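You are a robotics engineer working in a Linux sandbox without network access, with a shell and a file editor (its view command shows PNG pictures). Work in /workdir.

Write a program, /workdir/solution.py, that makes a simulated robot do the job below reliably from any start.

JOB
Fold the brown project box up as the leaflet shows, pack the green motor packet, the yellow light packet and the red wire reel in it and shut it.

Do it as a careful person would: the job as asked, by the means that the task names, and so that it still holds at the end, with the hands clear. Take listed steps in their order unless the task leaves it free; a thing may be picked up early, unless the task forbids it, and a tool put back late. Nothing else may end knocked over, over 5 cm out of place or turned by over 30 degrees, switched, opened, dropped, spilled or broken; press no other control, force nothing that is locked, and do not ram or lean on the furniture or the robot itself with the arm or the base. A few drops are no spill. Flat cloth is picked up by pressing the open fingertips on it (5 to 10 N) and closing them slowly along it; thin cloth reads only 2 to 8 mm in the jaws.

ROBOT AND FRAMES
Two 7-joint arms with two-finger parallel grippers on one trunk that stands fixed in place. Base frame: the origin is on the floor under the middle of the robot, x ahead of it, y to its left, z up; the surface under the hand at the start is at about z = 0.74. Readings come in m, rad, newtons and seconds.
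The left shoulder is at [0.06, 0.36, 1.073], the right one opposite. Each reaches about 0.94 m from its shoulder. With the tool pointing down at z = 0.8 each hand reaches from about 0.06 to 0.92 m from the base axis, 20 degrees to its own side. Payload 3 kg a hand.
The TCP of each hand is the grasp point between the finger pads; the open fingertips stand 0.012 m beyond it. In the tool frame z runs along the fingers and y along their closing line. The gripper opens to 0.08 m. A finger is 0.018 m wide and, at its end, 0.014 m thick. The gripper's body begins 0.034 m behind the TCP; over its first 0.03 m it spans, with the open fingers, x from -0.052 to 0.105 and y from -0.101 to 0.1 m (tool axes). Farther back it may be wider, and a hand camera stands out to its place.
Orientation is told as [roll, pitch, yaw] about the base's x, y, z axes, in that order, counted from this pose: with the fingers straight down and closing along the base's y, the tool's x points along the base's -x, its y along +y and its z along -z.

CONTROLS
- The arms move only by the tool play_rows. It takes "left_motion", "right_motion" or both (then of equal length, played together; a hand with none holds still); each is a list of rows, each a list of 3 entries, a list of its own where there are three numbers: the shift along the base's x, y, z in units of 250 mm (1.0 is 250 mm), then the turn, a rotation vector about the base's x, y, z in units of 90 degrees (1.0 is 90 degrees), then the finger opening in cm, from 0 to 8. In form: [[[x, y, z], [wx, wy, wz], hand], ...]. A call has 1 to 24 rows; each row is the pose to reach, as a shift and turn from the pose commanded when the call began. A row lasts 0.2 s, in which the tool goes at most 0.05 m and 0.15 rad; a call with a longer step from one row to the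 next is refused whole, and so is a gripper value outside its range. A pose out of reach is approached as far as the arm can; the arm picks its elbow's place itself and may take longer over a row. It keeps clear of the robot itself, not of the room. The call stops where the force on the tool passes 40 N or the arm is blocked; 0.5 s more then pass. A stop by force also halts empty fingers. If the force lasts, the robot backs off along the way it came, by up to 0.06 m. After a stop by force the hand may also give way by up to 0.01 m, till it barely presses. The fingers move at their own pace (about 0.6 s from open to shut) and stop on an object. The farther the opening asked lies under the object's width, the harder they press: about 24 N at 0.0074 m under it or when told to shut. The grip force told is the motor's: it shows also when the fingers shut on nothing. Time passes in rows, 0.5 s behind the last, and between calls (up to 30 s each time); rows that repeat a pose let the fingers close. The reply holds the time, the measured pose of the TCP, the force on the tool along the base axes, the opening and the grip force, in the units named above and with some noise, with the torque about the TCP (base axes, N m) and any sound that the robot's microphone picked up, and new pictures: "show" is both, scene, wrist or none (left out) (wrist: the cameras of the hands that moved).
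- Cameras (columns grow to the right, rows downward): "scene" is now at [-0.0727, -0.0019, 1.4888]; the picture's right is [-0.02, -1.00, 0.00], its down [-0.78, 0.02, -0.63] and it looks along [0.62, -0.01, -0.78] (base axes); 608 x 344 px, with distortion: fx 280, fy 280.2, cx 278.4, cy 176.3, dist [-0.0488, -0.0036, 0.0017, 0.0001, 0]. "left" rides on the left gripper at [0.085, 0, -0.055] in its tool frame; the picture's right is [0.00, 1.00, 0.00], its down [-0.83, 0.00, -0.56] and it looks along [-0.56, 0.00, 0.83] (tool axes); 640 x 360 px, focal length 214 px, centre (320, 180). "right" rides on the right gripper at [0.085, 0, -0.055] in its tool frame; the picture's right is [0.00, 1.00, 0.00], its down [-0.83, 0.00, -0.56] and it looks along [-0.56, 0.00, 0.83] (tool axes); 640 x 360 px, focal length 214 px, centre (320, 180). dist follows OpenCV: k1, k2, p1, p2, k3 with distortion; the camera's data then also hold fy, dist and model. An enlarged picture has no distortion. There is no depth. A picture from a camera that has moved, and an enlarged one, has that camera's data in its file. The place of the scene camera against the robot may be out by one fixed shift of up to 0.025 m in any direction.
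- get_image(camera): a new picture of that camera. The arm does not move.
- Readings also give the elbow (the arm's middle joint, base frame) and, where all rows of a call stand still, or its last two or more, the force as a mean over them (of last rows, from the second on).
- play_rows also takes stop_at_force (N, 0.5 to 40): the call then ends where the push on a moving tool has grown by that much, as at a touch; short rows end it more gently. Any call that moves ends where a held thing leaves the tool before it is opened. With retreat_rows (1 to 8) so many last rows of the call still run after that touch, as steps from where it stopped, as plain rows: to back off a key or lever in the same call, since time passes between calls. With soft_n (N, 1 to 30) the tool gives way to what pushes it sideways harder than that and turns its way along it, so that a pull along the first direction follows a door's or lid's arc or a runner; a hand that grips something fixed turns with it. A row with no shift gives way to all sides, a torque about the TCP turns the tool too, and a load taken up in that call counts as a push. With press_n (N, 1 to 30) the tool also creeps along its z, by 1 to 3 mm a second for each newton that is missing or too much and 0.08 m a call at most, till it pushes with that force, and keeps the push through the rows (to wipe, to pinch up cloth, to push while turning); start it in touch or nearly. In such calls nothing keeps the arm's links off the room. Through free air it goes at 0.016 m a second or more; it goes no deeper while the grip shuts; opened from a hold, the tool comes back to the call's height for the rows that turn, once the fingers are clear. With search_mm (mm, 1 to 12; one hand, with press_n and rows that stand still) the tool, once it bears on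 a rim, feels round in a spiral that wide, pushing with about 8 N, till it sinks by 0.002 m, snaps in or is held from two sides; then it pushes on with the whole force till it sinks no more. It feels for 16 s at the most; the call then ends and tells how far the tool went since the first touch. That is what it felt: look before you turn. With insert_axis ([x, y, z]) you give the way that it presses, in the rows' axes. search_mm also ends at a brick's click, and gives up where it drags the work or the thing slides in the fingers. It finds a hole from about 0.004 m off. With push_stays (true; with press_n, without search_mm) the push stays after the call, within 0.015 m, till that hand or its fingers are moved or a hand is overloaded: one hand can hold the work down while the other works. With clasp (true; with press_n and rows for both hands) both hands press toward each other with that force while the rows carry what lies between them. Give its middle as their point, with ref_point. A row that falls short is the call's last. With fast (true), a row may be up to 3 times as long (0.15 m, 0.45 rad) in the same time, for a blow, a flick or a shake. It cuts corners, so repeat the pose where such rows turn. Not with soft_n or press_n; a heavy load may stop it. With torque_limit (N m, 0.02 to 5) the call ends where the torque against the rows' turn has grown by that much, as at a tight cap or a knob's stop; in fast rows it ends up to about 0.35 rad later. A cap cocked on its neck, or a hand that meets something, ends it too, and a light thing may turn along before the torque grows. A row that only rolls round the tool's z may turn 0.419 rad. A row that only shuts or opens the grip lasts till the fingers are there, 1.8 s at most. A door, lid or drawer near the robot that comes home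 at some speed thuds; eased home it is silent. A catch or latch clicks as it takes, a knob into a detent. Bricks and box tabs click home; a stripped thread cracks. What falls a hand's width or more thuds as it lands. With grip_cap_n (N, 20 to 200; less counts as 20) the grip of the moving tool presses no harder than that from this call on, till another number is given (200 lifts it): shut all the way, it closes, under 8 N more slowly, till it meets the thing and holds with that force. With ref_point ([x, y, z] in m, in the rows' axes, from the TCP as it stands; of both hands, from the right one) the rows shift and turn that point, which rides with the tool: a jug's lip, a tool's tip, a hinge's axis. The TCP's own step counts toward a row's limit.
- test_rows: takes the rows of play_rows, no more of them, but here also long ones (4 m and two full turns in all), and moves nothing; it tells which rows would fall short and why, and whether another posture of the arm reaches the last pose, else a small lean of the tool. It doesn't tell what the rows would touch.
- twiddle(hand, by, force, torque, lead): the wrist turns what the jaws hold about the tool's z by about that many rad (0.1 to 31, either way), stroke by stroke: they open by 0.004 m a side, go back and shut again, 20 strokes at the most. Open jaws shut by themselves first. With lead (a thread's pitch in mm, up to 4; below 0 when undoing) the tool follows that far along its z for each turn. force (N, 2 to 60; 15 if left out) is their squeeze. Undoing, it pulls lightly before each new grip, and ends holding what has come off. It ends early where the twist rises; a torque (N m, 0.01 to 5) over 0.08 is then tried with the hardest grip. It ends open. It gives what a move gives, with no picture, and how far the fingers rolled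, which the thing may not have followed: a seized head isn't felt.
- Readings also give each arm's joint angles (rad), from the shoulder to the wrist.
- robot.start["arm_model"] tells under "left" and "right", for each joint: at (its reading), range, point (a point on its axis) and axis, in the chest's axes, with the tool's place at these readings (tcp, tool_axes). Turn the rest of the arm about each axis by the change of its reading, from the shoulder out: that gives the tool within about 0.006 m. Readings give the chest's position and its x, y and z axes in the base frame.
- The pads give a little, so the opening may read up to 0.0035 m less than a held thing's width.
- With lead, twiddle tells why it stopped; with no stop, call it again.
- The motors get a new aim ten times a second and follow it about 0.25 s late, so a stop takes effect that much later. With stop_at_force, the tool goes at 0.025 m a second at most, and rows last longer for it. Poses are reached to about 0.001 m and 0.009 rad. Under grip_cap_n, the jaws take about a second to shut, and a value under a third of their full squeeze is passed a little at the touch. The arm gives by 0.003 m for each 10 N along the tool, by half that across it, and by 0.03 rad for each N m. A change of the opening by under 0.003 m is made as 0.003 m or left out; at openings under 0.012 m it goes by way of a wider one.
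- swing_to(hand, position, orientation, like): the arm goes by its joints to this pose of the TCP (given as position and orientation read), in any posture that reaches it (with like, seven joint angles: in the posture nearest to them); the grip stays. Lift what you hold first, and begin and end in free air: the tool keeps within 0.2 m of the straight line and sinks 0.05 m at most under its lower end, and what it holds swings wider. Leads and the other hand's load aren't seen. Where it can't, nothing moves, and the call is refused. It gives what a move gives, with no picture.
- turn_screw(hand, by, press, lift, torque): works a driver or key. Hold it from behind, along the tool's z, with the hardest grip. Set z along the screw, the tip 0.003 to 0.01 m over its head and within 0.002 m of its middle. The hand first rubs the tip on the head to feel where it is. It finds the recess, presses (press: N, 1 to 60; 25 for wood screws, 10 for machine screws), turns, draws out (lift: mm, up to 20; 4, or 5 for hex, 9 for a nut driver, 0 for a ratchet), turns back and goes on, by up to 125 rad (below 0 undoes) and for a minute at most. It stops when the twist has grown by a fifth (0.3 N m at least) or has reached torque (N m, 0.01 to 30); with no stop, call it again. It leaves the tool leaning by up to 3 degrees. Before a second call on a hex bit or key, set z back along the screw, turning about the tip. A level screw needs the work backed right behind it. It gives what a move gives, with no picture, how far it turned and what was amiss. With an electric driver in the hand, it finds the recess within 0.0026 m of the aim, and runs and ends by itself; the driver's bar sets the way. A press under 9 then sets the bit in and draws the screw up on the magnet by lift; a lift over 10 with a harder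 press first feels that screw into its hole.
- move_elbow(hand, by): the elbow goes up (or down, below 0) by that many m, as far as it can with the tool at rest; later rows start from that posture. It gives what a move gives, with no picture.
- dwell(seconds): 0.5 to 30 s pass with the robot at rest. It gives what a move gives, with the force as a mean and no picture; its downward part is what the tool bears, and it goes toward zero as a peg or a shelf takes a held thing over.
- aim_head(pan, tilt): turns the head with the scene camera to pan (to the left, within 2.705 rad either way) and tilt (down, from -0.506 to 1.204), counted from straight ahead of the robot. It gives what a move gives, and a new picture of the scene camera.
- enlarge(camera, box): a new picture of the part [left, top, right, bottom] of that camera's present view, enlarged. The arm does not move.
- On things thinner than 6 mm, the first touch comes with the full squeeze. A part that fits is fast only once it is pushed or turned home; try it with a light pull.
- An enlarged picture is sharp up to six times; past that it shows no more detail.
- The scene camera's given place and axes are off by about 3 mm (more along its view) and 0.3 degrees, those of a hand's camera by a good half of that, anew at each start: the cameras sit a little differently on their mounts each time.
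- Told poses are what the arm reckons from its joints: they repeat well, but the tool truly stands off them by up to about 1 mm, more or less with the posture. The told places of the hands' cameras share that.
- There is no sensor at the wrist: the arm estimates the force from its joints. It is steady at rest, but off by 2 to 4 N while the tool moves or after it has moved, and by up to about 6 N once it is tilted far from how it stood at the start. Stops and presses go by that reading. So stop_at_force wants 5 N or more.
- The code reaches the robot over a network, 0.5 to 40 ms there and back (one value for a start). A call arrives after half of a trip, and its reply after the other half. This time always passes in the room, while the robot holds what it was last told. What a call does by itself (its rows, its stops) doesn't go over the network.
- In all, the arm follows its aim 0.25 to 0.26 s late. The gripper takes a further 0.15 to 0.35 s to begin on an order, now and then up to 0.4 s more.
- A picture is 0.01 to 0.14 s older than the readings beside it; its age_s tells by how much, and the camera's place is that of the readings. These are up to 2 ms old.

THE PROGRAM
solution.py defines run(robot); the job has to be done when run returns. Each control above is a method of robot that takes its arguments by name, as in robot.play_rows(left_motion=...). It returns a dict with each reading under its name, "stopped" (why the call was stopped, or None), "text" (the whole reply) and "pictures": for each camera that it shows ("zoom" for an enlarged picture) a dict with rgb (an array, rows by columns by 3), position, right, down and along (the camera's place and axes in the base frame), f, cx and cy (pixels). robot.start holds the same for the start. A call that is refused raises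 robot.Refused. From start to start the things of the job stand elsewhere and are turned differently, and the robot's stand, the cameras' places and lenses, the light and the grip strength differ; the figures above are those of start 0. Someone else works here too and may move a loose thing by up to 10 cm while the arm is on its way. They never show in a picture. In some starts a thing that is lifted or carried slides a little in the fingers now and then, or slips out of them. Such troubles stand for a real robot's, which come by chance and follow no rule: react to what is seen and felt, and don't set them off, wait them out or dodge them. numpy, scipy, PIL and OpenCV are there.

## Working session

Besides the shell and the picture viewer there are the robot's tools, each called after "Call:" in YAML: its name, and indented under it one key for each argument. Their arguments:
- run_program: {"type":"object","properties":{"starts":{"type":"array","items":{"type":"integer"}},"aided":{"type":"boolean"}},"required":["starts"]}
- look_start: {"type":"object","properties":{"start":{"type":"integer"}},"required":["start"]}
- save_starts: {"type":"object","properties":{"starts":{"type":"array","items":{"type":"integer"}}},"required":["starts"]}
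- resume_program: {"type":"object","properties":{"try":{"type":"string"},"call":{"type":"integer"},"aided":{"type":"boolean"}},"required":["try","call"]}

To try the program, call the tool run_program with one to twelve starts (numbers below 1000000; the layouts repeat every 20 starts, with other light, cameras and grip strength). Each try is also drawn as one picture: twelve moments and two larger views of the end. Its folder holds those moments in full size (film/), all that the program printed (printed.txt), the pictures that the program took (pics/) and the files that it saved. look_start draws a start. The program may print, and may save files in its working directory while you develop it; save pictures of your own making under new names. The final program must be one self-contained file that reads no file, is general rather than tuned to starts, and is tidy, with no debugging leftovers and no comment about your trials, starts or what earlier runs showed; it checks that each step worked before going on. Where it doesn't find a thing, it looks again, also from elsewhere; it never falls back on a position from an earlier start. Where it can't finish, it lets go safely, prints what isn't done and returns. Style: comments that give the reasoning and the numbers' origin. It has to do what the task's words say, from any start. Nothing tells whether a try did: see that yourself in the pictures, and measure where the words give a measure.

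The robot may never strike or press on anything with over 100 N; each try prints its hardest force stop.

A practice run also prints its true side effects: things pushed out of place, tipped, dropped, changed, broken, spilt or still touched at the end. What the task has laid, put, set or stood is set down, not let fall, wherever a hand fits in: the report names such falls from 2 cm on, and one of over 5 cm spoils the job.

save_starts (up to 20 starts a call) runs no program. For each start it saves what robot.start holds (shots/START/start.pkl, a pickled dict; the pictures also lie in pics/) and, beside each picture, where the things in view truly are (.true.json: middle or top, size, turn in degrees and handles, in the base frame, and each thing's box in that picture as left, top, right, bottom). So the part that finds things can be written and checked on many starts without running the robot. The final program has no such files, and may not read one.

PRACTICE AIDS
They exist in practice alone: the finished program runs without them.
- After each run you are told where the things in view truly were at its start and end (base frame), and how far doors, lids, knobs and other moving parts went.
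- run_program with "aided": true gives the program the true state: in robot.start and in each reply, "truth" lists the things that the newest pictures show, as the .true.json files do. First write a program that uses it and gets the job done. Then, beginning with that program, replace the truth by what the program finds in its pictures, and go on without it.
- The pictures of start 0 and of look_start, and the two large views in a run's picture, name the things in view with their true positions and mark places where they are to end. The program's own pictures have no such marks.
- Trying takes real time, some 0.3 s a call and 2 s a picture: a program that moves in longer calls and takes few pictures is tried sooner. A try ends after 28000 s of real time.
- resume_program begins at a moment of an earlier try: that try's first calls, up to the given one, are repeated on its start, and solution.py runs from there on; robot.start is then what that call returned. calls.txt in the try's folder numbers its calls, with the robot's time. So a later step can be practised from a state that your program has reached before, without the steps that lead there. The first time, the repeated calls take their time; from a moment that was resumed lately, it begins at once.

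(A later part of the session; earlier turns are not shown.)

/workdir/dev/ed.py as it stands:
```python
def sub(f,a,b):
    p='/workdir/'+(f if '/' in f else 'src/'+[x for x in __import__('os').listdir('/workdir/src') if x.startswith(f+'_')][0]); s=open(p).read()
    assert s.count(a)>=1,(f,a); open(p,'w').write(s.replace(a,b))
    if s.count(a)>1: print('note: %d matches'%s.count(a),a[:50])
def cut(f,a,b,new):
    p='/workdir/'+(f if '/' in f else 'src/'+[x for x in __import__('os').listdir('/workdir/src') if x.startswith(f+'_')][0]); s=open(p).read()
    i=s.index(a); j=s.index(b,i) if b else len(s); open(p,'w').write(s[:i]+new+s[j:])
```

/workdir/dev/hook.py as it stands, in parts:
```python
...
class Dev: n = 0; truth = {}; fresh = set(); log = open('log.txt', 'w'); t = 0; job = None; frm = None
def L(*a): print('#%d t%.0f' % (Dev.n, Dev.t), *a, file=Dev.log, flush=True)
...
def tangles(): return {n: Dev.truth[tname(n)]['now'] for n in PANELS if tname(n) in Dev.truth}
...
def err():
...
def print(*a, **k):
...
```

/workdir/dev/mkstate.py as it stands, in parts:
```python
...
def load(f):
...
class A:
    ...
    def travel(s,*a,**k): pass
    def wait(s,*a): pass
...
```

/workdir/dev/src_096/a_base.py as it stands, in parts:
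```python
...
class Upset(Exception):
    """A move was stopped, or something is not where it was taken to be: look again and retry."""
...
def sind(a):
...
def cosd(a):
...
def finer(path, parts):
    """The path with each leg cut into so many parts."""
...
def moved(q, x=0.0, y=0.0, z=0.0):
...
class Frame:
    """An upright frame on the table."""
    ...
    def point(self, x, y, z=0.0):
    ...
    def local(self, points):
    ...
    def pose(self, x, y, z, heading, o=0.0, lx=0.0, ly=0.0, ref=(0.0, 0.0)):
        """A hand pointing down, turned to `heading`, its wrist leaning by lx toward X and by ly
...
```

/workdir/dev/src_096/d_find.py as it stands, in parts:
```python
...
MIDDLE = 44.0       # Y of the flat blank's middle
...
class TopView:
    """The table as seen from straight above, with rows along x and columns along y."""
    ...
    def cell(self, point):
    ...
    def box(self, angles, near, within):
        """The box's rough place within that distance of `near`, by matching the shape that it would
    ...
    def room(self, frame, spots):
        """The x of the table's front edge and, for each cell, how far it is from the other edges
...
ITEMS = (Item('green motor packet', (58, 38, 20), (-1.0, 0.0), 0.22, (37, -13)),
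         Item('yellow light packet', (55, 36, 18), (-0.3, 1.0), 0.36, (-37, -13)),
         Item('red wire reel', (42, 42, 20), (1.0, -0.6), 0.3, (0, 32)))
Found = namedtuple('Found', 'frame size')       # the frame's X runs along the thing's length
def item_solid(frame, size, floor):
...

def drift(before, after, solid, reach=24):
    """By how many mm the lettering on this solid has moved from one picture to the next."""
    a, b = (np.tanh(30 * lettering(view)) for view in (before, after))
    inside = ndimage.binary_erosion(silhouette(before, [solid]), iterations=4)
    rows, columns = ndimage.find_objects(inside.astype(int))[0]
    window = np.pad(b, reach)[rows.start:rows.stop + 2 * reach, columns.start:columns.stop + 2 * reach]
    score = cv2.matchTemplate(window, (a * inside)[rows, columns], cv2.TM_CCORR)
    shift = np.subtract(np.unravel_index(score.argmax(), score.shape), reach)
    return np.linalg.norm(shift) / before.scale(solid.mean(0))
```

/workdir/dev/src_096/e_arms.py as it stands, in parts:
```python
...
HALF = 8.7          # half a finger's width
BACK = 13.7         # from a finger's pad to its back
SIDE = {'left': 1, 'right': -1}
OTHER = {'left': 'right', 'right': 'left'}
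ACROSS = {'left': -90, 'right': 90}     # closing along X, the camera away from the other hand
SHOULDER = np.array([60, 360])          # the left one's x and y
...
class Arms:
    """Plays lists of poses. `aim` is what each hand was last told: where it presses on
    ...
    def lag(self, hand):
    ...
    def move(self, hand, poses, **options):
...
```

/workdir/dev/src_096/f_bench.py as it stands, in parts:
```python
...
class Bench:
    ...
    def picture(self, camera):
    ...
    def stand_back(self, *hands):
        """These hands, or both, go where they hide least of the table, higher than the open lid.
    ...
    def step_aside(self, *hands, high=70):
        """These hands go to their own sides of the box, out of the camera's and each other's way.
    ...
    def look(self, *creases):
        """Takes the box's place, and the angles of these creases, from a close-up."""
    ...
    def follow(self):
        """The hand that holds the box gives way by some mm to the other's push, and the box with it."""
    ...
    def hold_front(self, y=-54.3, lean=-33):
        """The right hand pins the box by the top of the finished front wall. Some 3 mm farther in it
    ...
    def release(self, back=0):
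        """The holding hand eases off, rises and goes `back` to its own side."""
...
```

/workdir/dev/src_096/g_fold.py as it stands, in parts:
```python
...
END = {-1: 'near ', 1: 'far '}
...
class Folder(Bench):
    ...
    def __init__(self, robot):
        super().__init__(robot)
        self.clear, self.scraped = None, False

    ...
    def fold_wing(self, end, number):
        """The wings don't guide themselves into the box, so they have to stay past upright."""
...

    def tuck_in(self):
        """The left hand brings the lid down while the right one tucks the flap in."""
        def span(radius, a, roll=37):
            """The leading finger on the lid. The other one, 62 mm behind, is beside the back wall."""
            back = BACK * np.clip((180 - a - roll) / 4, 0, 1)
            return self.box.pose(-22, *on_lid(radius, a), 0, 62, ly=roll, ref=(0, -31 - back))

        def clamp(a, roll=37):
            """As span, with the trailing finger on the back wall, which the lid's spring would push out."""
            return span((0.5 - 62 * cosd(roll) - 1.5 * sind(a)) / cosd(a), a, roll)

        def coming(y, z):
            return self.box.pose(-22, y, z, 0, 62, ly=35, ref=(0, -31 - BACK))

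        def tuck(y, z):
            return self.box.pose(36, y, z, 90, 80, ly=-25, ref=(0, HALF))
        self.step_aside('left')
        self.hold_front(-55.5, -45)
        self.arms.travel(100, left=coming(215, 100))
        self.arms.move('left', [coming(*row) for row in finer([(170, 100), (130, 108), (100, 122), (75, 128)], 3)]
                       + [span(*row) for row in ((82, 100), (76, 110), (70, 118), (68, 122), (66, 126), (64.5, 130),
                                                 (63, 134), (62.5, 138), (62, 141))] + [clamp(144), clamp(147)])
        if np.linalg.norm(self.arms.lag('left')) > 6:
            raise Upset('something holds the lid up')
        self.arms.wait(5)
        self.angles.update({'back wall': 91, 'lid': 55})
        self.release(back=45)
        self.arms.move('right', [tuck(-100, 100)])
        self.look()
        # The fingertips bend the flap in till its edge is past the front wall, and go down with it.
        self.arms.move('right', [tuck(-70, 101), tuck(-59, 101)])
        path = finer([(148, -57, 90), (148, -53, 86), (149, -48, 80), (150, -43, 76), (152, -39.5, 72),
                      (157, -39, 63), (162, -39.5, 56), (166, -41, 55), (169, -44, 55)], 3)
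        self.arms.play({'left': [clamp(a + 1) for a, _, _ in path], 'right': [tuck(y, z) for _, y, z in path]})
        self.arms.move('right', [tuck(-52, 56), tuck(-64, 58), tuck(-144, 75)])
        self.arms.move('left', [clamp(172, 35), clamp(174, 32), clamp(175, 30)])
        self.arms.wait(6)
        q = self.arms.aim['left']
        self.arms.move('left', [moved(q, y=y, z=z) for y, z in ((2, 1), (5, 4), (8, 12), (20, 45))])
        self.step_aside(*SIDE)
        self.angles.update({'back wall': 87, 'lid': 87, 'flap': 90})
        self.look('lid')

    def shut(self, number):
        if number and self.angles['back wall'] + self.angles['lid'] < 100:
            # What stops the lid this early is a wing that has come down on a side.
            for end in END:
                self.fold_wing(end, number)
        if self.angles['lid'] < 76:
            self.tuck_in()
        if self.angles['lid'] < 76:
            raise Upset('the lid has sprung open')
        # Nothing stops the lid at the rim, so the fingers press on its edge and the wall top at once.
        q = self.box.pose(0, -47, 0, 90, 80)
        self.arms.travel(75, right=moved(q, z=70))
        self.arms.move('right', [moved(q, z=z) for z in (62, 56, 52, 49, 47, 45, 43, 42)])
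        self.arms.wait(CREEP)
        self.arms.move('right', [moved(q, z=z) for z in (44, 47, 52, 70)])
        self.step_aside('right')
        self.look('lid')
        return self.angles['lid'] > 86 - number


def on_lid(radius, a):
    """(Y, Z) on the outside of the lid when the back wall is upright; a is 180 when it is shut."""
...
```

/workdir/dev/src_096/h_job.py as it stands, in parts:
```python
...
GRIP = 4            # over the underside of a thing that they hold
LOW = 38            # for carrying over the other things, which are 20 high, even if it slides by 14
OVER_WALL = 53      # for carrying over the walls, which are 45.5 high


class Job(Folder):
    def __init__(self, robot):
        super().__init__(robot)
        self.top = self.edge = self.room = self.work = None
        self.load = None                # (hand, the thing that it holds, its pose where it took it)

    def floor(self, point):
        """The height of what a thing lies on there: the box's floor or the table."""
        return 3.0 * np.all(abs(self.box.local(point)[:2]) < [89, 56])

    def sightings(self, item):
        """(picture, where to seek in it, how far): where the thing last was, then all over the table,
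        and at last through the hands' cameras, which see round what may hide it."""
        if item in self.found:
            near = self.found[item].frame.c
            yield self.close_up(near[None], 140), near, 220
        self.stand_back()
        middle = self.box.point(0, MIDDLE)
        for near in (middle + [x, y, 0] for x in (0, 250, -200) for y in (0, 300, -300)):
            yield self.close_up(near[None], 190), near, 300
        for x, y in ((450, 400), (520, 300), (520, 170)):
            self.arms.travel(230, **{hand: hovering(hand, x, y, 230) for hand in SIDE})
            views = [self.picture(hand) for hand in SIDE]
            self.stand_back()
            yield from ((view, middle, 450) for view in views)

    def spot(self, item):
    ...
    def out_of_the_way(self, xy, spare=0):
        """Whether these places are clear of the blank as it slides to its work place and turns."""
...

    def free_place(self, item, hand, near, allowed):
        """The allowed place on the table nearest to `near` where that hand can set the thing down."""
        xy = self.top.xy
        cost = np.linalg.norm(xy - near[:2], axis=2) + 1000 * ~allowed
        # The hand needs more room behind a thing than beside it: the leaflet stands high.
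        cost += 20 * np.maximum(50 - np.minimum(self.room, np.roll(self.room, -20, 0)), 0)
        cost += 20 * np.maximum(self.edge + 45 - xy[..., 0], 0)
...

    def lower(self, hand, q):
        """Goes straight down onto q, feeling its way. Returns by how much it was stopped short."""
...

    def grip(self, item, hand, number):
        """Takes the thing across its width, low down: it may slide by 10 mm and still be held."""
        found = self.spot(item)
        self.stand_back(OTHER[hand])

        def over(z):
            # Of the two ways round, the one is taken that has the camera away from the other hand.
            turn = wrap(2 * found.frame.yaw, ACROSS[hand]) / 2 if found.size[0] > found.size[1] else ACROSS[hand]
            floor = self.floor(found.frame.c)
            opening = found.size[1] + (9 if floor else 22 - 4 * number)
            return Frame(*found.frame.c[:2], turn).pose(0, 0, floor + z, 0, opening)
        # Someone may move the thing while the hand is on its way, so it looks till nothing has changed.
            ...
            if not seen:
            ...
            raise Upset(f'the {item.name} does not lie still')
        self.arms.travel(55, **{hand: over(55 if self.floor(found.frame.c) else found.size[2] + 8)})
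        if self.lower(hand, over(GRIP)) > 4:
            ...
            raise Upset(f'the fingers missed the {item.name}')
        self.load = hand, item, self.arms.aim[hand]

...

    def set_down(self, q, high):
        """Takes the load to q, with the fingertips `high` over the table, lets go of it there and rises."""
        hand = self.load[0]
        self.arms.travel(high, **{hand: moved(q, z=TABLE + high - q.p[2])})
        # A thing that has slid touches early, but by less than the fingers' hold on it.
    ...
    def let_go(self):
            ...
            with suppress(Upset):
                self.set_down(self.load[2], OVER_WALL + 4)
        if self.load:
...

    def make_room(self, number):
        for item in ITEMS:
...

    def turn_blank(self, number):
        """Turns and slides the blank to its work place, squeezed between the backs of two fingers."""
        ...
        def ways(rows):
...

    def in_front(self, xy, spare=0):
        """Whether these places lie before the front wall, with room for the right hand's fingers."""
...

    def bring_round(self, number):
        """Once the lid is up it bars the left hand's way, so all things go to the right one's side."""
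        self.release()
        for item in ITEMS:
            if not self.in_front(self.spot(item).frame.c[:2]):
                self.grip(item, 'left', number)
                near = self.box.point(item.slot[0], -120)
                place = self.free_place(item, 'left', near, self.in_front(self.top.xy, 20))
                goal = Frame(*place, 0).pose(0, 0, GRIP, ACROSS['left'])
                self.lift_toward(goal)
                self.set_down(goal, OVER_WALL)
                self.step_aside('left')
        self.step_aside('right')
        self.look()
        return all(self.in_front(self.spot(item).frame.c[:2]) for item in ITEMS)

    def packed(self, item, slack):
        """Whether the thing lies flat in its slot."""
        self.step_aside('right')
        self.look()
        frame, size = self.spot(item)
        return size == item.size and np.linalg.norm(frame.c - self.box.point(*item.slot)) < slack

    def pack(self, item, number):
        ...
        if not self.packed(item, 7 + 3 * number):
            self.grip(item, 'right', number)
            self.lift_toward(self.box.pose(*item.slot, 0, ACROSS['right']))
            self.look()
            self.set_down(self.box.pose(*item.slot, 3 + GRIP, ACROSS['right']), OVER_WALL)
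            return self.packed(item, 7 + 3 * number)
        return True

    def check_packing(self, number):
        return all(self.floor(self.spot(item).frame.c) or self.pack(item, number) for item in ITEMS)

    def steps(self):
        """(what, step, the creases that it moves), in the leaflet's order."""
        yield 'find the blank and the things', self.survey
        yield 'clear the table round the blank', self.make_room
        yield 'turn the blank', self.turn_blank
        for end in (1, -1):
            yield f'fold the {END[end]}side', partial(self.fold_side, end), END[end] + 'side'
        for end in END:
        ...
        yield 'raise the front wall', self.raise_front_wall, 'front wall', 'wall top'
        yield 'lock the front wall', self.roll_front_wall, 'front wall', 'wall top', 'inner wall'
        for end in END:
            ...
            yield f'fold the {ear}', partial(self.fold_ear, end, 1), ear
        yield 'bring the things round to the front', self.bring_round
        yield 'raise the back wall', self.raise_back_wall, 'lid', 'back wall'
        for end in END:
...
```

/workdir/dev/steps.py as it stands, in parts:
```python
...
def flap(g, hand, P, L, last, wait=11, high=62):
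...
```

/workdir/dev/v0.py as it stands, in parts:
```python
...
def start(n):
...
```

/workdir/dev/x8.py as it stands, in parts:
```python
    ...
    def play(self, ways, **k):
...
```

```bash
cd /workdir && cat > /tmp/e1.py <<'EOF'
exec(open('/workdir/dev/ed.py').read())
sub('h', '''LOW = 38            # for carrying over the other things, which are 20 high, even if it slides by 14
OVER_WALL = 53      # for carrying over the walls, which are 45.5 high
''', '''LOW = 46            # for carrying over the other things, which are 20 high, however far it slides
OVER_WALL = 53      # for carrying over the walls, which are 45.5 high
''')
cut('h', '''        self.load = None                # (hand''', '''    def sightings''', '''        self.load = None                # (hand, the thing that it holds, its pose where it took it)
        self.sag = 0.0                  # how far that has slid down in the fingers

    def inside(self, point):
        return np.all(abs(self.box.local(point)[:2]) < [89, 56])

    def floor(self, point):
        """The height of what a thing lies on there: the box's floor, its front flap while that is flat, or the table."""
        x, y, _ = self.box.local(point)
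        return 3.0 * (abs(x) < 89 and (-56 if self.locked else -145) < y < 56)

''')
cut('h', '''    def free_place''', '''    def lower''', '''    def at_hand(self, xy, spare=0):
        """Whether these places are out of the way and on the right hand's side of the front wall."""
        return self.out_of_the_way(xy, spare) & (xy[..., 1] < self.work.c[1] - 80 - spare)

    def free_place(self, item, hand, allowed):
        """The allowed place on the table nearest to the thing where that hand can set it down."""
        xy = self.top.xy
        cost = np.linalg.norm(xy - self.found[item].frame.c[:2], axis=2) + 1000 * ~allowed
        # The hand needs more room behind a thing than beside it: the leaflet stands high.
        cost += 20 * np.maximum(50 - np.minimum(self.room, np.roll(self.room, -20, 0)), 0)
        cost += 20 * np.maximum(self.edge + 45 - xy[..., 0], 0)
        # Pointing down, a hand reaches from 370 to 750 mm from its shoulder with ease, and best in between.
        off = abs(np.linalg.norm(xy - SHOULDER * [1, SIDE[hand]], axis=2) - 560)
        cost += 20 * np.maximum(off - 190, 0) + 3 * np.maximum(off - 140, 0)
        for other in set(ITEMS) - {item}:
            cost += 20 * np.maximum(90 - np.linalg.norm(xy - self.found[other].frame.c[:2], axis=2), 0)
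        return xy[np.unravel_index(cost.argmin(), cost.shape)]

''')
sub('h', '''        found = self.spot(item)
        self.stand_back(OTHER[hand])

''', '''        self.stand_back(OTHER[hand])
        found = self.spot(item)

''')
sub('h', '''            floor = self.floor(found.frame.c)
            opening = found.size[1] + (9 if floor else 22 - 4 * number)
            return Frame(*found.frame.c[:2], turn).pose(0, 0, floor + z, 0, opening)''',
'''            opening = found.size[1] + (9 if self.inside(found.frame.c) else 22 - 3 * number)
            return Frame(*found.frame.c[:2], turn).pose(0, 0, self.floor(found.frame.c) + z, 0, opening)''')
sub('h', "over(55 if self.floor(found.frame.c) else found.size[2] + 8)", "over(55 if self.inside(found.frame.c) else found.size[2] + 8)")
cut('h', '''        self.load = hand, item, self.arms.aim[hand]''', '''    def set_down''', '''        self.load, self.sag = (hand, item, self.arms.aim[hand]), 0.0

    def lift_over_wall(self, x):
        """Takes the load over the front wall at that X, in stages: up to it, just onto it, and astride it.

        A thing that has slid would catch on the wall and drag the box along, so it is carried higher by as
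        much. The camera looks down on it aslant, and sees its lettering move by 3/4 of that."""
        hand, item, q = self.load
        before, solid, high = self.picture(hand), item_solid(*self.found[item], self.floor(q.p)), LOW
        for y in (-8, 12, 32):
            self.arms.travel(high, **{hand: self.box.pose(x, y - 58.6 - item.size[0] / 2, OVER_WALL + self.sag,
                                                          ACROSS[hand])})
            self.sag = drift(before, self.picture(hand), solid) * 4 / 3
            high = OVER_WALL + self.sag
            if self.sag > 10:
                raise Upset(f'the {item.name} is slipping out of the fingers')

''')
sub('h', '''        """Takes the load to q, with the fingertips `high` over the table, lets go of it there and rises."""
        hand = self.load[0]
''', '''        """Takes the load to q, with the fingertips `high` over the table, lets go of it there and rises."""
        hand, high = self.load[0], high + self.sag
''')
cut('h', '''    def make_room''', '''    def turn_blank''', '''    def put_aside(self, item, hand, allowed, number):
        self.grip(item, hand, number)
        place = self.free_place(item, hand, allowed)
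        self.set_down(Frame(*place, 0).pose(0, 0, GRIP, ACROSS[hand] / 2), LOW)

    def nearer_hand(self, item):
        return 'left' if self.found[item].frame.c[1] > self.box.point(0, MIDDLE)[1] else 'right'

    def make_room(self, number):
        for item in ITEMS:
            if not self.out_of_the_way(self.spot(item).frame.c[:2]):
                self.put_aside(item, self.nearer_hand(item), self.out_of_the_way(self.top.xy, 10), number)
        self.stand_back()
        return all(self.out_of_the_way(self.spot(item).frame.c[:2]) for item in ITEMS)

''')
cut('h', '''    def in_front''', '''    def packed''', '''    def bring_round(self, number):
        """Once the lid is up it bars the left hand's way, so all things go to the right one's side while the
        blank is flat. Only near the blank do both hands reach: they pass a thing on by way of its front flap."""
        self.release()
        self.stand_back()
        for item in ITEMS:
            if not self.at_hand(self.spot(item).frame.c[:2]):
                if self.nearer_hand(item) == 'left':
                    self.grip(item, 'left', number)
                    self.set_down(self.box.pose(0, -105, 3 + GRIP, ACROSS['left']), LOW)
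                self.put_aside(item, 'right', self.at_hand(self.top.xy, 10), number)
                self.stand_back('right')
        done = all(self.at_hand(self.spot(item).frame.c[:2]) for item in ITEMS)
        self.step_aside(*SIDE)
        self.look()
        return done

    def with_room(self, step, number):
        """Someone may have put a thing in the right hand's way, so that is seen to before any further try."""
        return (number == 0 or self.bring_round(0)) and step(number)

''')
cut('h', '''            self.grip(item, 'right', number)
            self.lift_toward''', '''    def steps''', '''            self.grip(item, 'right', number)
            if not self.inside(self.load[2].p):
                self.lift_over_wall(item.slot[0])
            self.arms.travel(OVER_WALL + self.sag, right=self.box.pose(*item.slot, OVER_WALL + self.sag, 90))
            self.look()
            self.set_down(self.box.pose(*item.slot, 3 + GRIP, 90), OVER_WALL)
            return self.packed(item, 7 + 3 * number)
        return True

    def check_packing(self, number):
        return all(self.inside(self.spot(item).frame.c) or self.pack(item, number) for item in ITEMS)

''')
cut('h', '''        for end in (1, -1):
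            yield f'fold the {END[end]}side''', '''        yield 'lock the front''', '''        yield 'bring the things round to the right', self.bring_round
        for end in (1, -1):
            side = END[end] + 'side'
            yield f'fold the {side}', partial(self.with_room, partial(self.fold_side, end)), side
        for end in END:
            side, ear = END[end] + 'side', END[end] + 'front ear'
            yield f'fold the {ear}', partial(self.with_room, partial(self.fold_ear, end, -1)), side, ear
        yield 'raise the front wall', partial(self.with_room, self.raise_front_wall), 'front wall', 'wall top'
''')
sub('h', '''        yield 'bring the things round to the front', self.bring_round
''', '')
sub('d', "def drift(before, after, solid, reach=24):", "def drift(before, after, solid, reach=32):")
EOF
python3 /tmp/e1.py && cat > dev/park_check.py <<'EOF'
import glob, pickle, zlib, base64, re, sys
src = ''.join(open(f).read() for f in sorted(glob.glob('/workdir/src/?_*.py')))
exec(src)
best = {}
for f in sorted(glob.glob('/workdir/runs/0[89]*/state_*fold_the_far_side*')):
    best[int(re.search(r'start(\d+)', f)[1]) % 20] = f
for lay, f in sorted(best.items()):
    s = pickle.loads(zlib.decompress(base64.b64decode(open(f).read())))
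    j = Job.__new__(Job); j.box = Frame(*s['box']); j.work = Frame(*s['work']); j.edge = s['edge']; j.room = s['room'].astype(float)
    j.found = {i: Found(Frame(*s['found'][i.name][0]), s['found'][i.name][1]) for i in ITEMS}
    x, y = np.meshgrid(np.arange(120, 1100, 4.0), np.arange(-700, 700, 4.0), indexing='ij')
    j.top = TopView.__new__(TopView); j.top.xy = np.dstack([x, y]); j.top.card = x
    out = []
    for it in ITEMS:
        p0 = j.found[it].frame.c[:2]
        if not j.at_hand(p0):
            if j.nearer_hand(it) == 'left': j.found[it] = j.found[it]._replace(frame=Frame(*j.box.point(0, -105)[:2], 0))
            p = j.free_place(it, 'right', j.at_hand(j.top.xy, 10)); j.found[it] = j.found[it]._replace(frame=Frame(*p, 0)); m = '*'
        else: p, m = p0, ' '
        c = tuple(j.top.cell(p))
        out.append('%s(%d,%d)>(%d,%d) r%d room%d/%d %s' % (m, *p0, *p, np.linalg.norm(p - [60, -360]), j.room[c], j.room[c[0] + 20, c[1]], '' if j.at_hand(p) else 'BAD'))
    print(lay, 'w(%d,%d) e%d' % (*j.work.c[:2], j.edge), *out)
EOF
python3 dev/park_check.py
```

```text
0 w(524,-52) e380 *(635,280)>(500,-280) r447 room100/100  *(432,248)>(676,-236) r628 room100/100   (592,-272)>(592,-272) r539 room100/100 
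1 w(524,-52) e380 *(709,277)>(520,-280) r466 room100/100  *(488,296)>(616,-264) r564 room100/100   (427,-262)>(427,-262) r379 room100/100 
2 w(468,-116) e284 *(326,184)>(480,-344) r420 room100/100  *(574,200)>(500,-432) r445 room100/100   (568,-360)>(568,-360) r508 room100/100 
3 w(520,-60) e332 *(624,235)>(536,-288) r481 room100/100  *(408,231)>(628,-268) r575 room100/80   (445,-285)>(445,-285) r392 room100/100 
4 w(556,28) e432 *(736,317)>(660,-180) r626 room100/100  *(544,343)>(476,-188) r450 room100/100   (564,-199)>(564,-199) r529 room100/100 
5 w(464,-104) e284 *(496,288)>(524,-328) r465 room100/100  *(590,260)>(608,-292) r552 room100/100   (430,-331)>(430,-331) r372 room100/100 
6 w(488,-84) e284 *(408,232)>(480,-316) r422 room100/100  *(579,215)>(536,-388) r476 room100/100   (571,-300)>(571,-300) r515 room100/52 
7 w(516,-52) e284 *(548,368)>(512,-280) r459 room100/100  *(503,272)>(608,-264) r556 room100/92   (420,-267)>(420,-267) r372 room100/100 
8 w(524,-52) e284  (644,-584)>(644,-584) r626 room56/16  *(485,290)>(548,-280) r494 room100/100   (442,-302)>(442,-302) r386 room100/100 
9 w(524,-52) e380 *(580,338)>(528,-280) r474 room100/100  *(727,261)>(620,-264) r568 room100/100   (433,-262)>(433,-262) r385 room100/100 
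10 w(448,-108) e284 *(416,252)>(476,-420) r420 room100/100  *(536,212)>(568,-428) r512 room100/52   (496,-328)>(496,-328) r437 room100/87 
11 w(500,-96) e284 *(376,315)>(520,-324) r461 room100/100  *(495,311)>(608,-304) r550 room100/100   (430,-315)>(430,-315) r372 room100/100 
12 w(468,-104) e284 *(433,380)>(552,-320) r493 room100/100  *(612,359)>(516,-404) r458 room100/59   (459,-332)>(459,-332) r400 room100/100 
13 w(524,-52) e380 *(515,265)>(528,-280) r474 room100/100  *(719,185)>(620,-264) r568 room100/100   (432,-265)>(432,-265) r384 room100/100 
14 w(524,-52) e380 *(659,226)>(492,-280) r439 room100/100  *(774,139)>(592,-272) r539 room100/100   (547,-352)>(547,-352) r487 room100/100 
15 w(472,-116) e284 *(415,256)>(524,-340) r464 room100/100  *(595,247)>(608,-308) r550 room100/100   (432,-343)>(432,-343) r372 room100/100 
16 w(488,-84) e236 *(403,219)>(536,-308) r478 room100/100  *(495,231)>(624,-276) r570 room100/72   (432,-316)>(432,-316) r375 room100/100 
17 w(524,-52) e332 *(431,347)>(628,-260) r576 room100/100  *(523,335)>(704,-212) r660 room100/100   (532,-280)>(532,-280) r479 room100/100 
18 w(524,-60) e332 *(636,230)>(528,-288) r473 room100/100  *(413,231)>(620,-272) r566 room100/69   (615,-424)>(615,-424) r559 room100/99 
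19 w(408,-112) e284 *(432,342)>(480,-368) r420 room100/100  *(566,343)>(616,-244) r567 room84/62   (544,-304)>(544,-304) r487 room100/100 
```

```bash
cd /workdir && cat > /tmp/e2.py <<'EOF'
exec(open('/workdir/dev/ed.py').read())
sub('h', "self.sag = drift(before, self.picture(hand), solid) * 4 / 3", "self.sag = min(drift(before, self.picture(hand), solid) * 4 / 3, 14)")
sub('h', "self.set_down(self.load[2], OVER_WALL + 4)", "self.set_down(self.load[2], OVER_WALL + 2)")
cut('g', '''    def tuck_in''', '''        if self.angles['lid'] < 76:
            raise''', '''    def tuck_in(self):
        """The left hand brings the lid down while the right one tucks the flap in."""
        def span(radius, a, roll=37):
            """The leading finger on the lid. The other one, 62 mm behind, is beside the back wall."""
            back = BACK * np.clip((180 - a - roll) / 4, 0, 1)
            return self.box.pose(-22, *on_lid(radius, a), 0, 62, ly=roll, ref=(0, -31 - back))

        def clamp(a, roll=37, gap=0):
            """As span, with the trailing finger on the back wall, which the lid's spring would push out."""
            return span((0.5 + gap - 62 * cosd(roll) - 1.5 * sind(a)) / cosd(a), a, roll)

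        def coming(y, z):
            return self.box.pose(-22, y, z, 0, 62, ly=35, ref=(0, -31 - BACK))

        def tuck(y, z):
            return self.box.pose(36, y, z, 90, 80, ly=-25, ref=(0, HALF))
        self.step_aside(*SIDE)
        self.hold_front(-55.5, -45)
        self.arms.travel(100, left=coming(215, 100))
        self.jammed = True
        self.arms.move('left', [coming(*row) for row in finer([(170, 100), (130, 108), (100, 122), (75, 128)], 3)]
                       + [span(*row) for row in ((82, 100), (76, 110), (70, 118), (68, 122), (66, 126), (64.5, 130),
                                                 (63, 134), (62.5, 138), (62, 141))] + [clamp(144), clamp(147)])
        if np.linalg.norm(self.arms.lag('left')) > 6:
            raise Upset('something holds the lid up')
        self.jammed = False
        self.arms.wait(5)
        # So steep a lid would slide away under the finger, and the box with it. Flatter, its flap would meet the
        # right hand. So it goes on down just as that leaves.
        self.follow()
        self.held, q = None, self.arms.aim['right']
        self.arms.play({'left': [clamp(a) for a in (147, 148, 150, 153, 155)],
                        'right': [moved(q, y=y, z=z) for y, z in ((0, 2), (0, 5), (-2, 9), (-14, 13), (-45, 25))]})
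        self.angles.update({'back wall': 91, 'lid': 62})
        self.arms.move('right', [tuck(-100, 90)])
        self.look()
        # Whatever the box has slid by, the finger stays where it is on the lid: it would only drag that along.
        gap = np.clip((self.arms.aim['left'].p - clamp(155).p) @ self.box.R[:, 1], 0, 16)
        # The fingertips bend the flap in till its edge is past the front wall, and go down with it.
        self.arms.play({'left': [clamp(155, gap=gap)], 'right': [tuck(-70, 92), tuck(-58, 90)]})
        path = finer([(155, -58, 84), (155, -56, 77), (155, -50, 72), (156, -44, 68), (157, -40.5, 65),
                      (160, -39.5, 60), (163, -39.5, 56), (167, -41, 55), (170, -44, 55)], 3)
        self.arms.play({'left': [clamp(a, gap=gap) for a, _, _ in path], 'right': [tuck(y, z) for _, y, z in path]})
        self.arms.move('right', [tuck(-52, 56), tuck(-64, 58), tuck(-144, 75)])
        self.arms.move('left', [clamp(*row, gap) for row in ((172, 35), (174, 32), (175, 30))])
        self.arms.wait(6)
        q = self.arms.aim['left']
        self.arms.move('left', [moved(q, y=y, z=z) for y, z in ((2, 1), (5, 4), (8, 12), (20, 45))])
        self.step_aside(*SIDE)
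        self.angles.update({'back wall': 87, 'lid': 87, 'flap': 90})
        self.look('lid')

    def shut(self, number):
        if self.jammed:
            # What stops the lid so early is a wing that has come down on a side.
            for end in END:
                self.fold_wing(end, number)
        if self.angles['lid'] < 76:
            self.tuck_in()
''')
sub('g', "self.clear, self.scraped = None, False", "self.clear, self.scraped, self.jammed = None, False, False")
EOF
python3 /tmp/e2.py && cat > dev/x10.py <<'EOF'

_p10 = Arms.play
def play10(self, ways, **k):
    if len(ways) == 2 and len(ways['left']) > 20 and STEP10:
        for a in range(0, 25, 3): _p10(self, {h: w[a:a + 3] for h, w in ways.items()}); L('box', err())
        return False
    return _p10(self, ways, **k)
STEP10 = True
Arms.play = play10
EOF
dev/build "from=093_start1021:shut,093_start1022:shut,093_start1024:shut" v=1 extra=x10.py
```

```text
/workdir/runs/093_start1021/state_358_shut_the_box.b64
/workdir/runs/093_start1022/state_345_shut_the_box.b64
/workdir/runs/093_start1024/state_336_shut_the_box.b64
1715 lines
```

Call:
resume_program:
  try: "093_start1021"
  call: 358
  aided: true

```text
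start 1021: the program ran to its end; ended at 884 s after 114 calls; force stops 1, the hardest at 40 N; side effects: none; picture: runs/101_start1021/film.png
truly, at the start (base frame, m): brown project box middle [0.623, 0.042, 0.741], turned 93.0 degrees; green motor packet middle [0.709, 0.278, 0.75], turned -125.0 degrees; brown project box inside top [0.621, 0.042, 0.743], turned 93.0 degrees; yellow light packet middle [0.505, 0.264, 0.749], turned 68.0 degrees; red wire reel middle [0.423, -0.247, 0.75], turned 168.0 degrees; brown project box left side middle [0.63, -0.068, 0.741], turned to 0.0 degrees (shut 90.0, open 0.0); brown project box left front ear middle [0.71, -0.063, 0.741], turned to -0.0 degrees (shut 90.0, open 0.0); brown project box left back ear middle [0.552, -0.073, 0.741], turned to 0.0 degrees (shut 90.0, open 0.0); deck spacer middle [0.586, 0.52, 0.766], turned 90.0 degrees; brass thumb nut middle [0.526, 0.52, 0.754], turned 90.0 degrees; rover battery middle [0.466, 0.527, 0.755], turned -90.0 degrees; brown project box right back ear middle [0.539, 0.148, 0.741], turned to 0.0 degrees (shut 90.0, open 0.0); brown project box left lid wing middle [0.475, -0.067, 0.741], turned to 0.0 degrees (shut 90.0, open 0.0); deck spacer middle [0.586, 0.57, 0.766], turned 90.0 degrees; brown project box right side middle [0.616, 0.153, 0.741], turned to 0.0 degrees (shut 90.0, open 0.0); brass thumb nut middle [0.526, 0.57, 0.754], turned 90.0 degrees
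truly, at the end (base frame, m): brown project box middle [0.54, -0.118, 0.742], turned 11.0 degrees; green motor packet middle [0.576, -0.115, 0.753], turned -83.0 degrees; brown project box inside top [0.539, -0.116, 0.743], turned 11.0 degrees; yellow light packet middle [0.5, -0.125, 0.752], turned 97.0 degrees; red wire reel middle [0.533, -0.085, 0.753], turned 136.0 degrees; rover battery middle [0.466, 0.527, 0.755], turned -90.0 degrees; brass thumb nut middle [0.526, 0.52, 0.754], turned 90.0 degrees; deck spacer middle [0.586, 0.52, 0.766], turned 90.0 degrees; brass thumb nut middle [0.526, 0.57, 0.754], turned 90.0 degrees; rover battery middle [0.466, 0.595, 0.755], turned -90.0 degrees; rover parts board middle [0.521, 0.595, 0.752], turned -90.0 degrees; brown project box wall top middle [0.55, -0.171, 0.784], turned to 95.0 degrees (shut 90.0, open 0.0); brown project box front wall middle [0.55, -0.174, 0.763], turned to 89.3 degrees (shut 90.0, open 0.0); brown project box inner wall middle [0.549, -0.167, 0.763], turned to 84.0 degrees (shut 90.0, open 0.0); brown project box left side middle [0.453, -0.135, 0.763], turned to 91.3 degrees (shut 90.0, open 0.0); brown project box lid flap middle [0.529, -0.06, 0.886], turned to 54.7 degrees (shut 90.0, open 0.0)
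truly, parts that move: brown project box left side turns from 90 (shut) to 0 (open) degrees: 0 at the start, -0.5 to 148.5 on the way, 91.3 at the end; brown project box left front ear turns from 90 (shut) to 0 (open) degrees: -0 at the start, -28.2 to 155.6 on the way, 89.6 at the end; brown project box left back ear turns from 90 (shut) to 0 (open) degrees: 0 at the start, -28.8 to 158.3 on the way, 90.3 at the end; brown project box right back ear turns from 90 (shut) to 0 (open) degrees: 0 at the start, -27.8 to 167.7 on the way, 90.7 at the end; brown project box left lid wing turns from 90 (shut) to 0 (open) degrees: 0 at the start, -0.2 to 172 on the way, 96.5 at the end; brown project box right side turns from 90 (shut) to 0 (open) degrees: 0 at the start, 0 to 148.2 on the way, 91.4 at the end; brown project box right lid wing turns from 90 (shut) to 0 (open) degrees: 0 at the start, -0.2 to 166.5 on the way, 100 at the end; brown project box back wall turns from 90 (shut) to 0 (open) degrees: -0 at the start, -0.7 to 90.6 on the way, 51.2 at the end
While trying to shut the box: the box is not where it was.
While trying to shut the box: something holds the lid up.
While trying to shut the box: the box is not where it was.
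While trying to shut the box: the box is not to be seen.
While trying to shut the box: the box is not to be seen.
Not done: shut the box.
```

```bash
cd /workdir; sed 's/ l\[.*//; s/WT95 IW84 //; s/nBE[0-9]* //; s/fBE[0-9]* //' runs/101_start1021/log.txt | grep -v "stops so far" | cut -c1-170 | head -90
```

```text
#358 t668 == shut the box
#359 t670     l -15,335,100 o80 F0,1,1 r -25,-246,100 o80 F-1,0,1 BW42 Li16 Fp55 nW93 fW96 
#360 t672     l -15,334,100 o80 F-1,1,0 r -1,-50,65 o80 F-3,0,0 BW42 Li16 Fp55 nW93 fW96 
#361 t672 look box 523,-50 y0.9 e[-0.1  0.4] -0.1 sh0.88 mis197  | 
#362 t675     l -15,334,100 o80 F-1,1,0 r 1,-49,51 o80 F-3,1,22 BW42 Li16 Fp55 nW93 fW96 
#363 t675 look box 523,-50 y0.8 e[0.  0.3] -0.2 sh0.89 mis207  | 
#364 t679     l -21,252,75 o62 F0,1,2 r 1,-49,51 o80 F-3,1,22 BW42 Li16 Fp55 nW93 fW96 
#365 t684     l -19,48,60 o62 F0,-1,3 r -2,-34,43 o80 F-3,1,2 BW91 Li47 Fp60 nW93 fW96 
#366 t690     l -19,48,60 o62 F0,-2,2 r -2,-35,43 o80 F-3,1,2 BW91 Li47 Fp60 nW93 fW96 
#367 t691     l -21,48,52 o62 F-1,1,5 r -5,-78,68 o80 F-3,1,1 BW91 Li54 Fp54 nW93 fW96 
#368 t692     l -21,48,51 o62 F-3,0,6 r 30,-95,86 o80 F-4,0,0 BW91 Li54 Fp54 nW93 fW96 
#369 t692 look box 523,-66 y3.7 e[0.2 0.1] -0.3 sh0.59 mis562  | 
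#370 t693     l -21,48,44 o62 F-2,0,5 r 36,-66,85 o80 F-3,0,1 BW91 Li63 Fp54 nW93 fW96 
#371 t694     l -21,48,43 o62 F-2,0,5 r 36,-66,76 o80 F-3,0,2 BW90 Li64 Fp56 nW93 fW96 
#371 t694 box box 523,-66 y3.7 e[0.2 0.1] -0.3
#372 t696     l -21,48,43 o62 F0,1,2 r 36,-61,70 o80 F-3,-1,2 BW90 Li65 Fp72 nW93 fW96 
#372 t696 box box 523,-66 y3.7 e[0.2 0.1] -0.3
#373 t697     l -21,47,43 o62 F-1,3,4 r 36,-57,65 o80 F-3,-3,1 BW89 Li66 Fp86 nW93 fW96 
#373 t697 box box 523,-66 y3.7 e[ 0.1 -0.9] -0.3
#374 t698     l -22,45,43 o62 F-1,3,5 r 36,-55,62 o80 F-4,-3,1 BW86 Li73 Fp86 nW93 fW96 
#374 t698 box box 523,-66 y3.7 e[-0.1 -3.9] -0.3
#375 t699     l -21,43,41 o62 F1,3,3 r 35,-55,59 o80 F-3,-2,4 BW85 Li76 Fp85 nW93 fW96 
#375 t699 box box 523,-66 y3.7 e[-0.2 -4.9] -1.3
#376 t700     l -21,44,41 o62 F1,2,8 r 35,-55,57 o80 F-3,-5,11 BW85 Li76 Fp85 nW93 fW96 
#376 t700 box box 523,-66 y3.7 e[-0.2 -4.9] -1.3
#377 t701     l -21,43,41 o62 F-2,6,13 r 35,-57,53 o80 F-2,-7,5 BW85 Li76 Fp85 nW93 fW96 
#377 t701 box box 523,-66 y3.7 e[-0.2 -4.9] -1.3
#378 t702     l -21,44,40 o63 F-3,4,18 r 35,-58,51 o80 F-2,-2,3 BW85 Li76 Fp86 nW93 fW96 
#378 t702 box box 523,-66 y3.7 e[-0.2 -4.9] -1.3
#379 t703     l -21,44,40 o63 F-2,4,18 r 35,-58,52 o80 F-2,-2,3 BW85 Li76 Fp86 nW93 fW96 
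#379 t703 box box 523,-66 y3.7 e[-0.2 -4.9] -1.3
#380 t704     l -21,43,40 o63 F-2,5,18 r 32,-158,71 o80 F-2,0,1 BW85 Li76 Fp85 nW93 fW96 
#381 t706     l -21,41,44 o63 F-4,5,24 r 35,-158,71 o80 F-2,1,1 BW91 Li70 Fp92 nW93 fW96 
#382 t712     l -21,42,44 o63 F-2,4,24 r 34,-157,71 o80 F-2,1,1 BW90 Li70 Fp88 nW93 fW96 
#383 t714 MOVED brown project box [0.524, -0.062, 0.741] [0.532, -0.093, 0.741]
#383 t714 MOVED green motor packet [0.562, -0.066, 0.753] [0.57, -0.092, 0.753]
#383 t714 MOVED yellow light packet [0.485, -0.069, 0.752] [0.494, -0.105, 0.752]
#383 t714 MOVED red wire reel [0.521, -0.033, 0.753] [0.525, -0.064, 0.753]
#383 t714     l -14,97,79 o62 F-1,0,2 r 10,-128,71 o80 F-2,1,1 BW61 Li49 Fp55 nW93 fW96 
#384 t717     l 50,359,100 o80 F1,1,1 r -80,-207,99 o80 F-1,1,0 BW61 Li49 Fp55 nW93 fW96 
#385 t720     l 177,465,240 o80 F0,0,1 r -80,-207,99 o80 F-1,1,0 BW61 Li49 Fp55 nW93 fW96 
#390 t725     l 50,359,100 o80 F0,2,2 r -80,-207,99 o80 F-1,1,1 BW61 Li49 Fp55 nW93 fW96 
#391 t725 look box 523,-66 y3.7 e[-2.5 28.4] -9.3 sh0.55 mis3021 Li=87/49 | BW61 Li49 Fp55 nW93 fW96
#391 t725 PRINT While trying to shut the box: the box is not where it was.
#392 t728     l 50,359,110 o80 F-1,-1,1 r -80,-207,99 o80 F-1,1,1 BW61 Li49 Fp55 nW93 fW96 
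#393 t730     l 50,359,110 o80 F0,0,0 r -79,-208,110 o80 F-2,0,1 BW61 Li49 Fp55 nW93 fW96 
#394 t732     l 31,498,230 o80 F1,-2,0 r -148,-281,230 o80 F-1,0,0 BW61 Li49 Fp55 nW93 fW96 
#400 t732 look box 532,-93 y12.2 e[0.2 0.5] -0.8 sh0.82 mis252 Li=38/49 BW=54/61 | BW61 Li49 Fp55 nW93 fW96
#401 t737     l 46,332,101 o80 F0,1,2 r -84,-234,100 o80 F-2,0,1 BW52 Li44 Fp55 nW93 fW96 
#402 t739     l 46,332,100 o80 F0,0,0 r 0,-49,65 o80 F-4,-1,0 BW52 Li44 Fp55 nW93 fW96 
#403 t739 look box 532,-93 y12.3 e[0.3 0.4] -0.7 sh0.73 mis299  | 
#404 t742     l 46,332,100 o80 F0,0,0 r 1,-49,51 o80 F-3,2,23 BW51 Li44 Fp55 nW93 fW96 
#405 t742 look box 533,-93 y12.3 e[0.6 0.1] -0.7 TILT1 sh0.72 mis430  | 
#406 t746     l -18,252,74 o62 F1,0,1 r 1,-49,51 o80 F-2,2,22 BW51 Li44 Fp55 nW93 fW96 
#407 t751     l -21,51,72 o64 F0,4,25 r -1,-30,44 o80 F-3,1,2 BW72 Li62 Fp55 nW91 fW96 
#407 t751 PRINT While trying to shut the box: something holds the lid up.
#408 t753     l -23,56,111 o76 F-2,-1,2 r -1,-24,43 o80 F-4,1,2 BW63 Li53 Fp55 nW91 fW96 
#409 t755     l -23,57,110 o76 F-2,0,2 r -1,-24,109 o80 F-3,1,1 BW62 Li54 Fp55 nW91 fW94 
#410 t760     l 11,526,230 o80 F2,1,0 r -141,-260,230 o80 F-1,0,1 BW62 Li54 Fp55 nW91 fW94 
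#416 t760 look box 540,-117 y10.4 e[-0.2  1.5] -0.6 sh0.94 mis83 Li=40/54 BW=54/62 | BW62 Li54 Fp55 nW91 fW94
#417 t764     l 10,526,230 o80 F1,1,2 r 0,-46,63 o80 F-3,1,2 BW51 Li44 Fp55 nW91 fW94 
#418 t764 look box 540,-116 y10.3 e[-0.1  2. ] -0.7 sh0.80 mis115  | 
#419 t767     l 10,526,230 o80 F0,0,2 r 0,-46,50 o80 F-7,1,21 BW51 Li44 Fp55 nW91 fW94 
#420 t767 look box 540,-116 y10.4 e[-0.1  2. ] -0.6 sh0.80 mis141  | 
#421 t769     l 36,334,100 o80 F0,0,2 r 0,-46,50 o80 F-7,1,21 BW51 Li44 Fp55 nW91 fW94 
#423 t773     l -138,203,126 o50 F1,0,0 r 0,-46,50 o80 F-6,1,20 BW51 Li44 Fp55 nW91 fW94 
#424 t778     l -97,72,112 o62 F1,0,1 r 0,-46,50 o80 F-6,1,20 BW51 Li44 Fp55 nW90 fW94 
#425 t779     l -98,63,112 o62 F1,0,2 r 0,-46,50 o80 F-6,0,20 BW53 Li45 Fp55 nW90 fW94 
#426 t784     l -71,68,111 o8 F2,-1,-1 r 0,-47,50 o80 F-6,1,20 BW52 Li48 Fp55 nW165 fW94 
#427 t796     l -71,68,111 o8 F2,-1,-1 r 0,-47,50 o80 F-5,1,19 BW52 Li48 Fp55 nW165 fW94 
#428 t801     l -127,153,135 o50 F0,1,0 r 1,-46,50 o80 F-5,1,20 BW52 Li44 Fp55 nW97 fW94 
#429 t803     l -138,202,125 o50 F1,0,2 r 1,-46,50 o80 F-4,1,19 BW52 Li44 Fp55 nW97 fW94 
#430 t805     l 36,334,100 o80 F-2,-1,-1 r 1,-46,50 o80 F-5,1,20 BW51 Li44 Fp55 nW97 fW94 
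#431 t808     l 157,496,241 o80 F1,-1,0 r 1,-46,50 o80 F-4,2,20 BW51 Li44 Fp55 nW97 fW94 
#436 t815     l 36,334,100 o80 F0,-1,-1 r 1,-46,50 o80 F-4,2,20 BW51 Li44 Fp55 nW97 fW94 
#437 t815 look box 540,-114 y10.4 e[0.3 3.3] -0.6 sh0.67 mis103 Li=38/44 BW=56/51 nW=81/97 | BW51 Li44 Fp55 nW97 fW94
#438 t818     l 142,201,125 o50 F0,0,1 r 1,-46,50 o80 F-4,2,21 BW51 Li44 Fp55 nW97 fW94 
#439 t822     l 96,61,113 o61 F-2,1,-1 r 1,-46,50 o80 F-3,2,20 BW53 Li45 Fp55 nW97 fW94 
#440 t828     l 71,67,112 o8 F1,2,0 r 1,-46,50 o80 F-3,1,20 BW53 Li47 Fp55 nW97 fW166 
#441 t839     l 71,66,112 o8 F1,2,0 r 1,-46,50 o80 F-3,1,20 BW53 Li47 Fp55 nW97 fW166 
#442 t844     l 142,203,126 o50 F-1,0,0 r 1,-46,50 o80 F-2,2,20 BW51 Li44 Fp55 nW97 fW100 
#443 t846     l 36,336,100 o80 F1,-1,1 r 1,-46,50 o80 F-2,2,20 BW51 Li44 Fp55 nW97 fW100 
#444 t848     l 157,496,240 o80 F2,-1,1 r 1,-46,50 o80 F-3,0,20 BW51 Li44 Fp55 nW97 fW100 
#449 t856     l 36,336,100 o80 F-1,-1,3 r 1,-46,50 o80 F-3,1,20 BW51 Li44 Fp55 nW97 fW100 
#450 t856 look box 540,-112 y10.4 e[0.6 5.4] -0.6 sh0.62 mis137 Li=35/44 BW=60/51 fW=96/100 | BW51 Li44 Fp55 nW97 fW100
#451 t859     l 37,338,100 o80 F1,-3,2 r -74,-231,100 o80 F-2,0,2 BW51 Li44 Fp55 nW96 fW100 
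#452 t861     l 37,339,100 o80 F1,-2,1 r -74,-231,120 o80 F-2,0,1 BW51 Li44 Fp55 nW96 fW100 
#453 t863     l 37,339,100 o80 F1,1,1 r -73,-229,66 o80 F-3,1,2 BW51 Li44 Fp55 nW96 fW100 
#454 t863 look box 511,-307 y-0.0 e[ -64.6 -180.4] -11.0 sh0.00 mis27623  | 
#454 t863 PRINT While trying to shut the box: the box is not where it was.
```

```bash
cd /workdir && cat > dev/x10.py <<'EOF'

_p10 = Arms.play
def play10(self, ways, **k):
    if len(ways) == 1 and len(ways.get('left', [])) > 18:
        for q in ways['left'][3:]: _p10(self, {'left': [q]}); L('box', err(), 'tilt', Dev.truth['brown project box']['tilt'], 'WT', tangles()['wall top'], 'FW', tangles()['front wall'])
        raise StopIteration
    return _p10(self, ways, **k)
Arms.play = play10
EOF
dev/build "from=093_start1021:shut,093_start1022:shut,093_start1024:shut" v=1 extra=x10.py
```

```text
/workdir/runs/093_start1021/state_358_shut_the_box.b64
/workdir/runs/093_start1022/state_345_shut_the_box.b64
/workdir/runs/093_start1024/state_336_shut_the_box.b64
1714 lines
```

Call:
resume_program:
  try: "093_start1021"
  call: 358
  aided: true

```text
start 1021: the program ran to its end; ended at 693 s after 24 calls; force stops 0; side effects: hk box lid is still touched; hk box flap is still touched; picture: runs/102_start1021/film.png
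truly, at the start (base frame, m): brown project box middle [0.623, 0.042, 0.741], turned 93.0 degrees; green motor packet middle [0.709, 0.278, 0.75], turned -125.0 degrees; brown project box inside top [0.621, 0.042, 0.743], turned 93.0 degrees; yellow light packet middle [0.505, 0.264, 0.749], turned 68.0 degrees; red wire reel middle [0.423, -0.247, 0.75], turned 168.0 degrees; brown project box left side middle [0.63, -0.068, 0.741], turned to 0.0 degrees (shut 90.0, open 0.0); brown project box left front ear middle [0.71, -0.063, 0.741], turned to -0.0 degrees (shut 90.0, open 0.0); brown project box left back ear middle [0.552, -0.073, 0.741], turned to 0.0 degrees (shut 90.0, open 0.0); deck spacer middle [0.586, 0.52, 0.766], turned 90.0 degrees; brass thumb nut middle [0.526, 0.52, 0.754], turned 90.0 degrees; rover battery middle [0.466, 0.527, 0.755], turned -90.0 degrees; brown project box right back ear middle [0.539, 0.148, 0.741], turned to 0.0 degrees (shut 90.0, open 0.0); brown project box left lid wing middle [0.475, -0.067, 0.741], turned to 0.0 degrees (shut 90.0, open 0.0); deck spacer middle [0.586, 0.57, 0.766], turned 90.0 degrees; brown project box right side middle [0.616, 0.153, 0.741], turned to 0.0 degrees (shut 90.0, open 0.0); brass thumb nut middle [0.526, 0.57, 0.754], turned 90.0 degrees
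truly, at the end (base frame, m): brown project box middle [0.523, -0.066, 0.741], turned 3.0 degrees; green motor packet middle [0.561, -0.072, 0.753], turned -87.0 degrees; brown project box inside top [0.523, -0.064, 0.743], turned 3.0 degrees; yellow light packet middle [0.485, -0.075, 0.752], turned 93.0 degrees; red wire reel middle [0.52, -0.038, 0.753], turned 129.0 degrees; brown project box wall top middle [0.527, -0.119, 0.784], turned to 95.0 degrees (shut 90.0, open 0.0); brown project box inner wall middle [0.526, -0.115, 0.763], turned to 84.0 degrees (shut 90.0, open 0.0); brown project box front wall middle [0.527, -0.123, 0.763], turned to 89.3 degrees (shut 90.0, open 0.0); brown project box lid middle [0.522, -0.048, 0.82], turned to 46.5 degrees (shut 90.0, open 0.0); brown project box back wall middle [0.52, -0.01, 0.763], turned to 90.6 degrees (shut 90.0, open 0.0); brown project box lid flap middle [0.526, -0.101, 0.849], turned to 62.0 degrees (shut 90.0, open 0.0); brown project box left back ear middle [0.456, -0.017, 0.762], turned to 90.3 degrees (shut 90.0, open 0.0); brown project box left lid wing middle [0.44, -0.065, 0.81], turned to 93.3 degrees (shut 90.0, open 0.0); brown project box right back ear middle [0.584, -0.009, 0.762], turned to 90.7 degrees (shut 90.0, open 0.0); brown project box left side middle [0.435, -0.071, 0.763], turned to 91.5 degrees (shut 90.0, open 0.0); brown project box right lid wing middle [0.606, -0.055, 0.81], turned to 96.1 degrees (shut 90.0, open 0.0)
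truly, parts that move: brown project box left side turns from 90 (shut) to 0 (open) degrees: 0 at the start, 0 to 91.5 on the way, 91.5 at the end; brown project box left front ear turns from 90 (shut) to 0 (open) degrees: -0 at the start, -0 to -0 on the way, -0 at the end; brown project box left back ear turns from 90 (shut) to 0 (open) degrees: 0 at the start, 0 to 90.3 on the way, 90.3 at the end; brown project box right back ear turns from 90 (shut) to 0 (open) degrees: 0 at the start, 0 to 90.7 on the way, 90.7 at the end; brown project box left lid wing turns from 90 (shut) to 0 (open) degrees: 0 at the start, 0 to 93.4 on the way, 93.3 at the end; brown project box right side turns from 90 (shut) to 0 (open) degrees: 0 at the start, 0 to 91.5 on the way, 91.5 at the end; brown project box wall top turns from 90 (shut) to 0 (open) degrees: 95 at the start, 95 to 95 on the way, 95 at the end; brown project box front wall turns from 90 (shut) to 0 (open) degrees: 89.4 at the start, 89.3 to 89.4 on the way, 89.3 at the end
```

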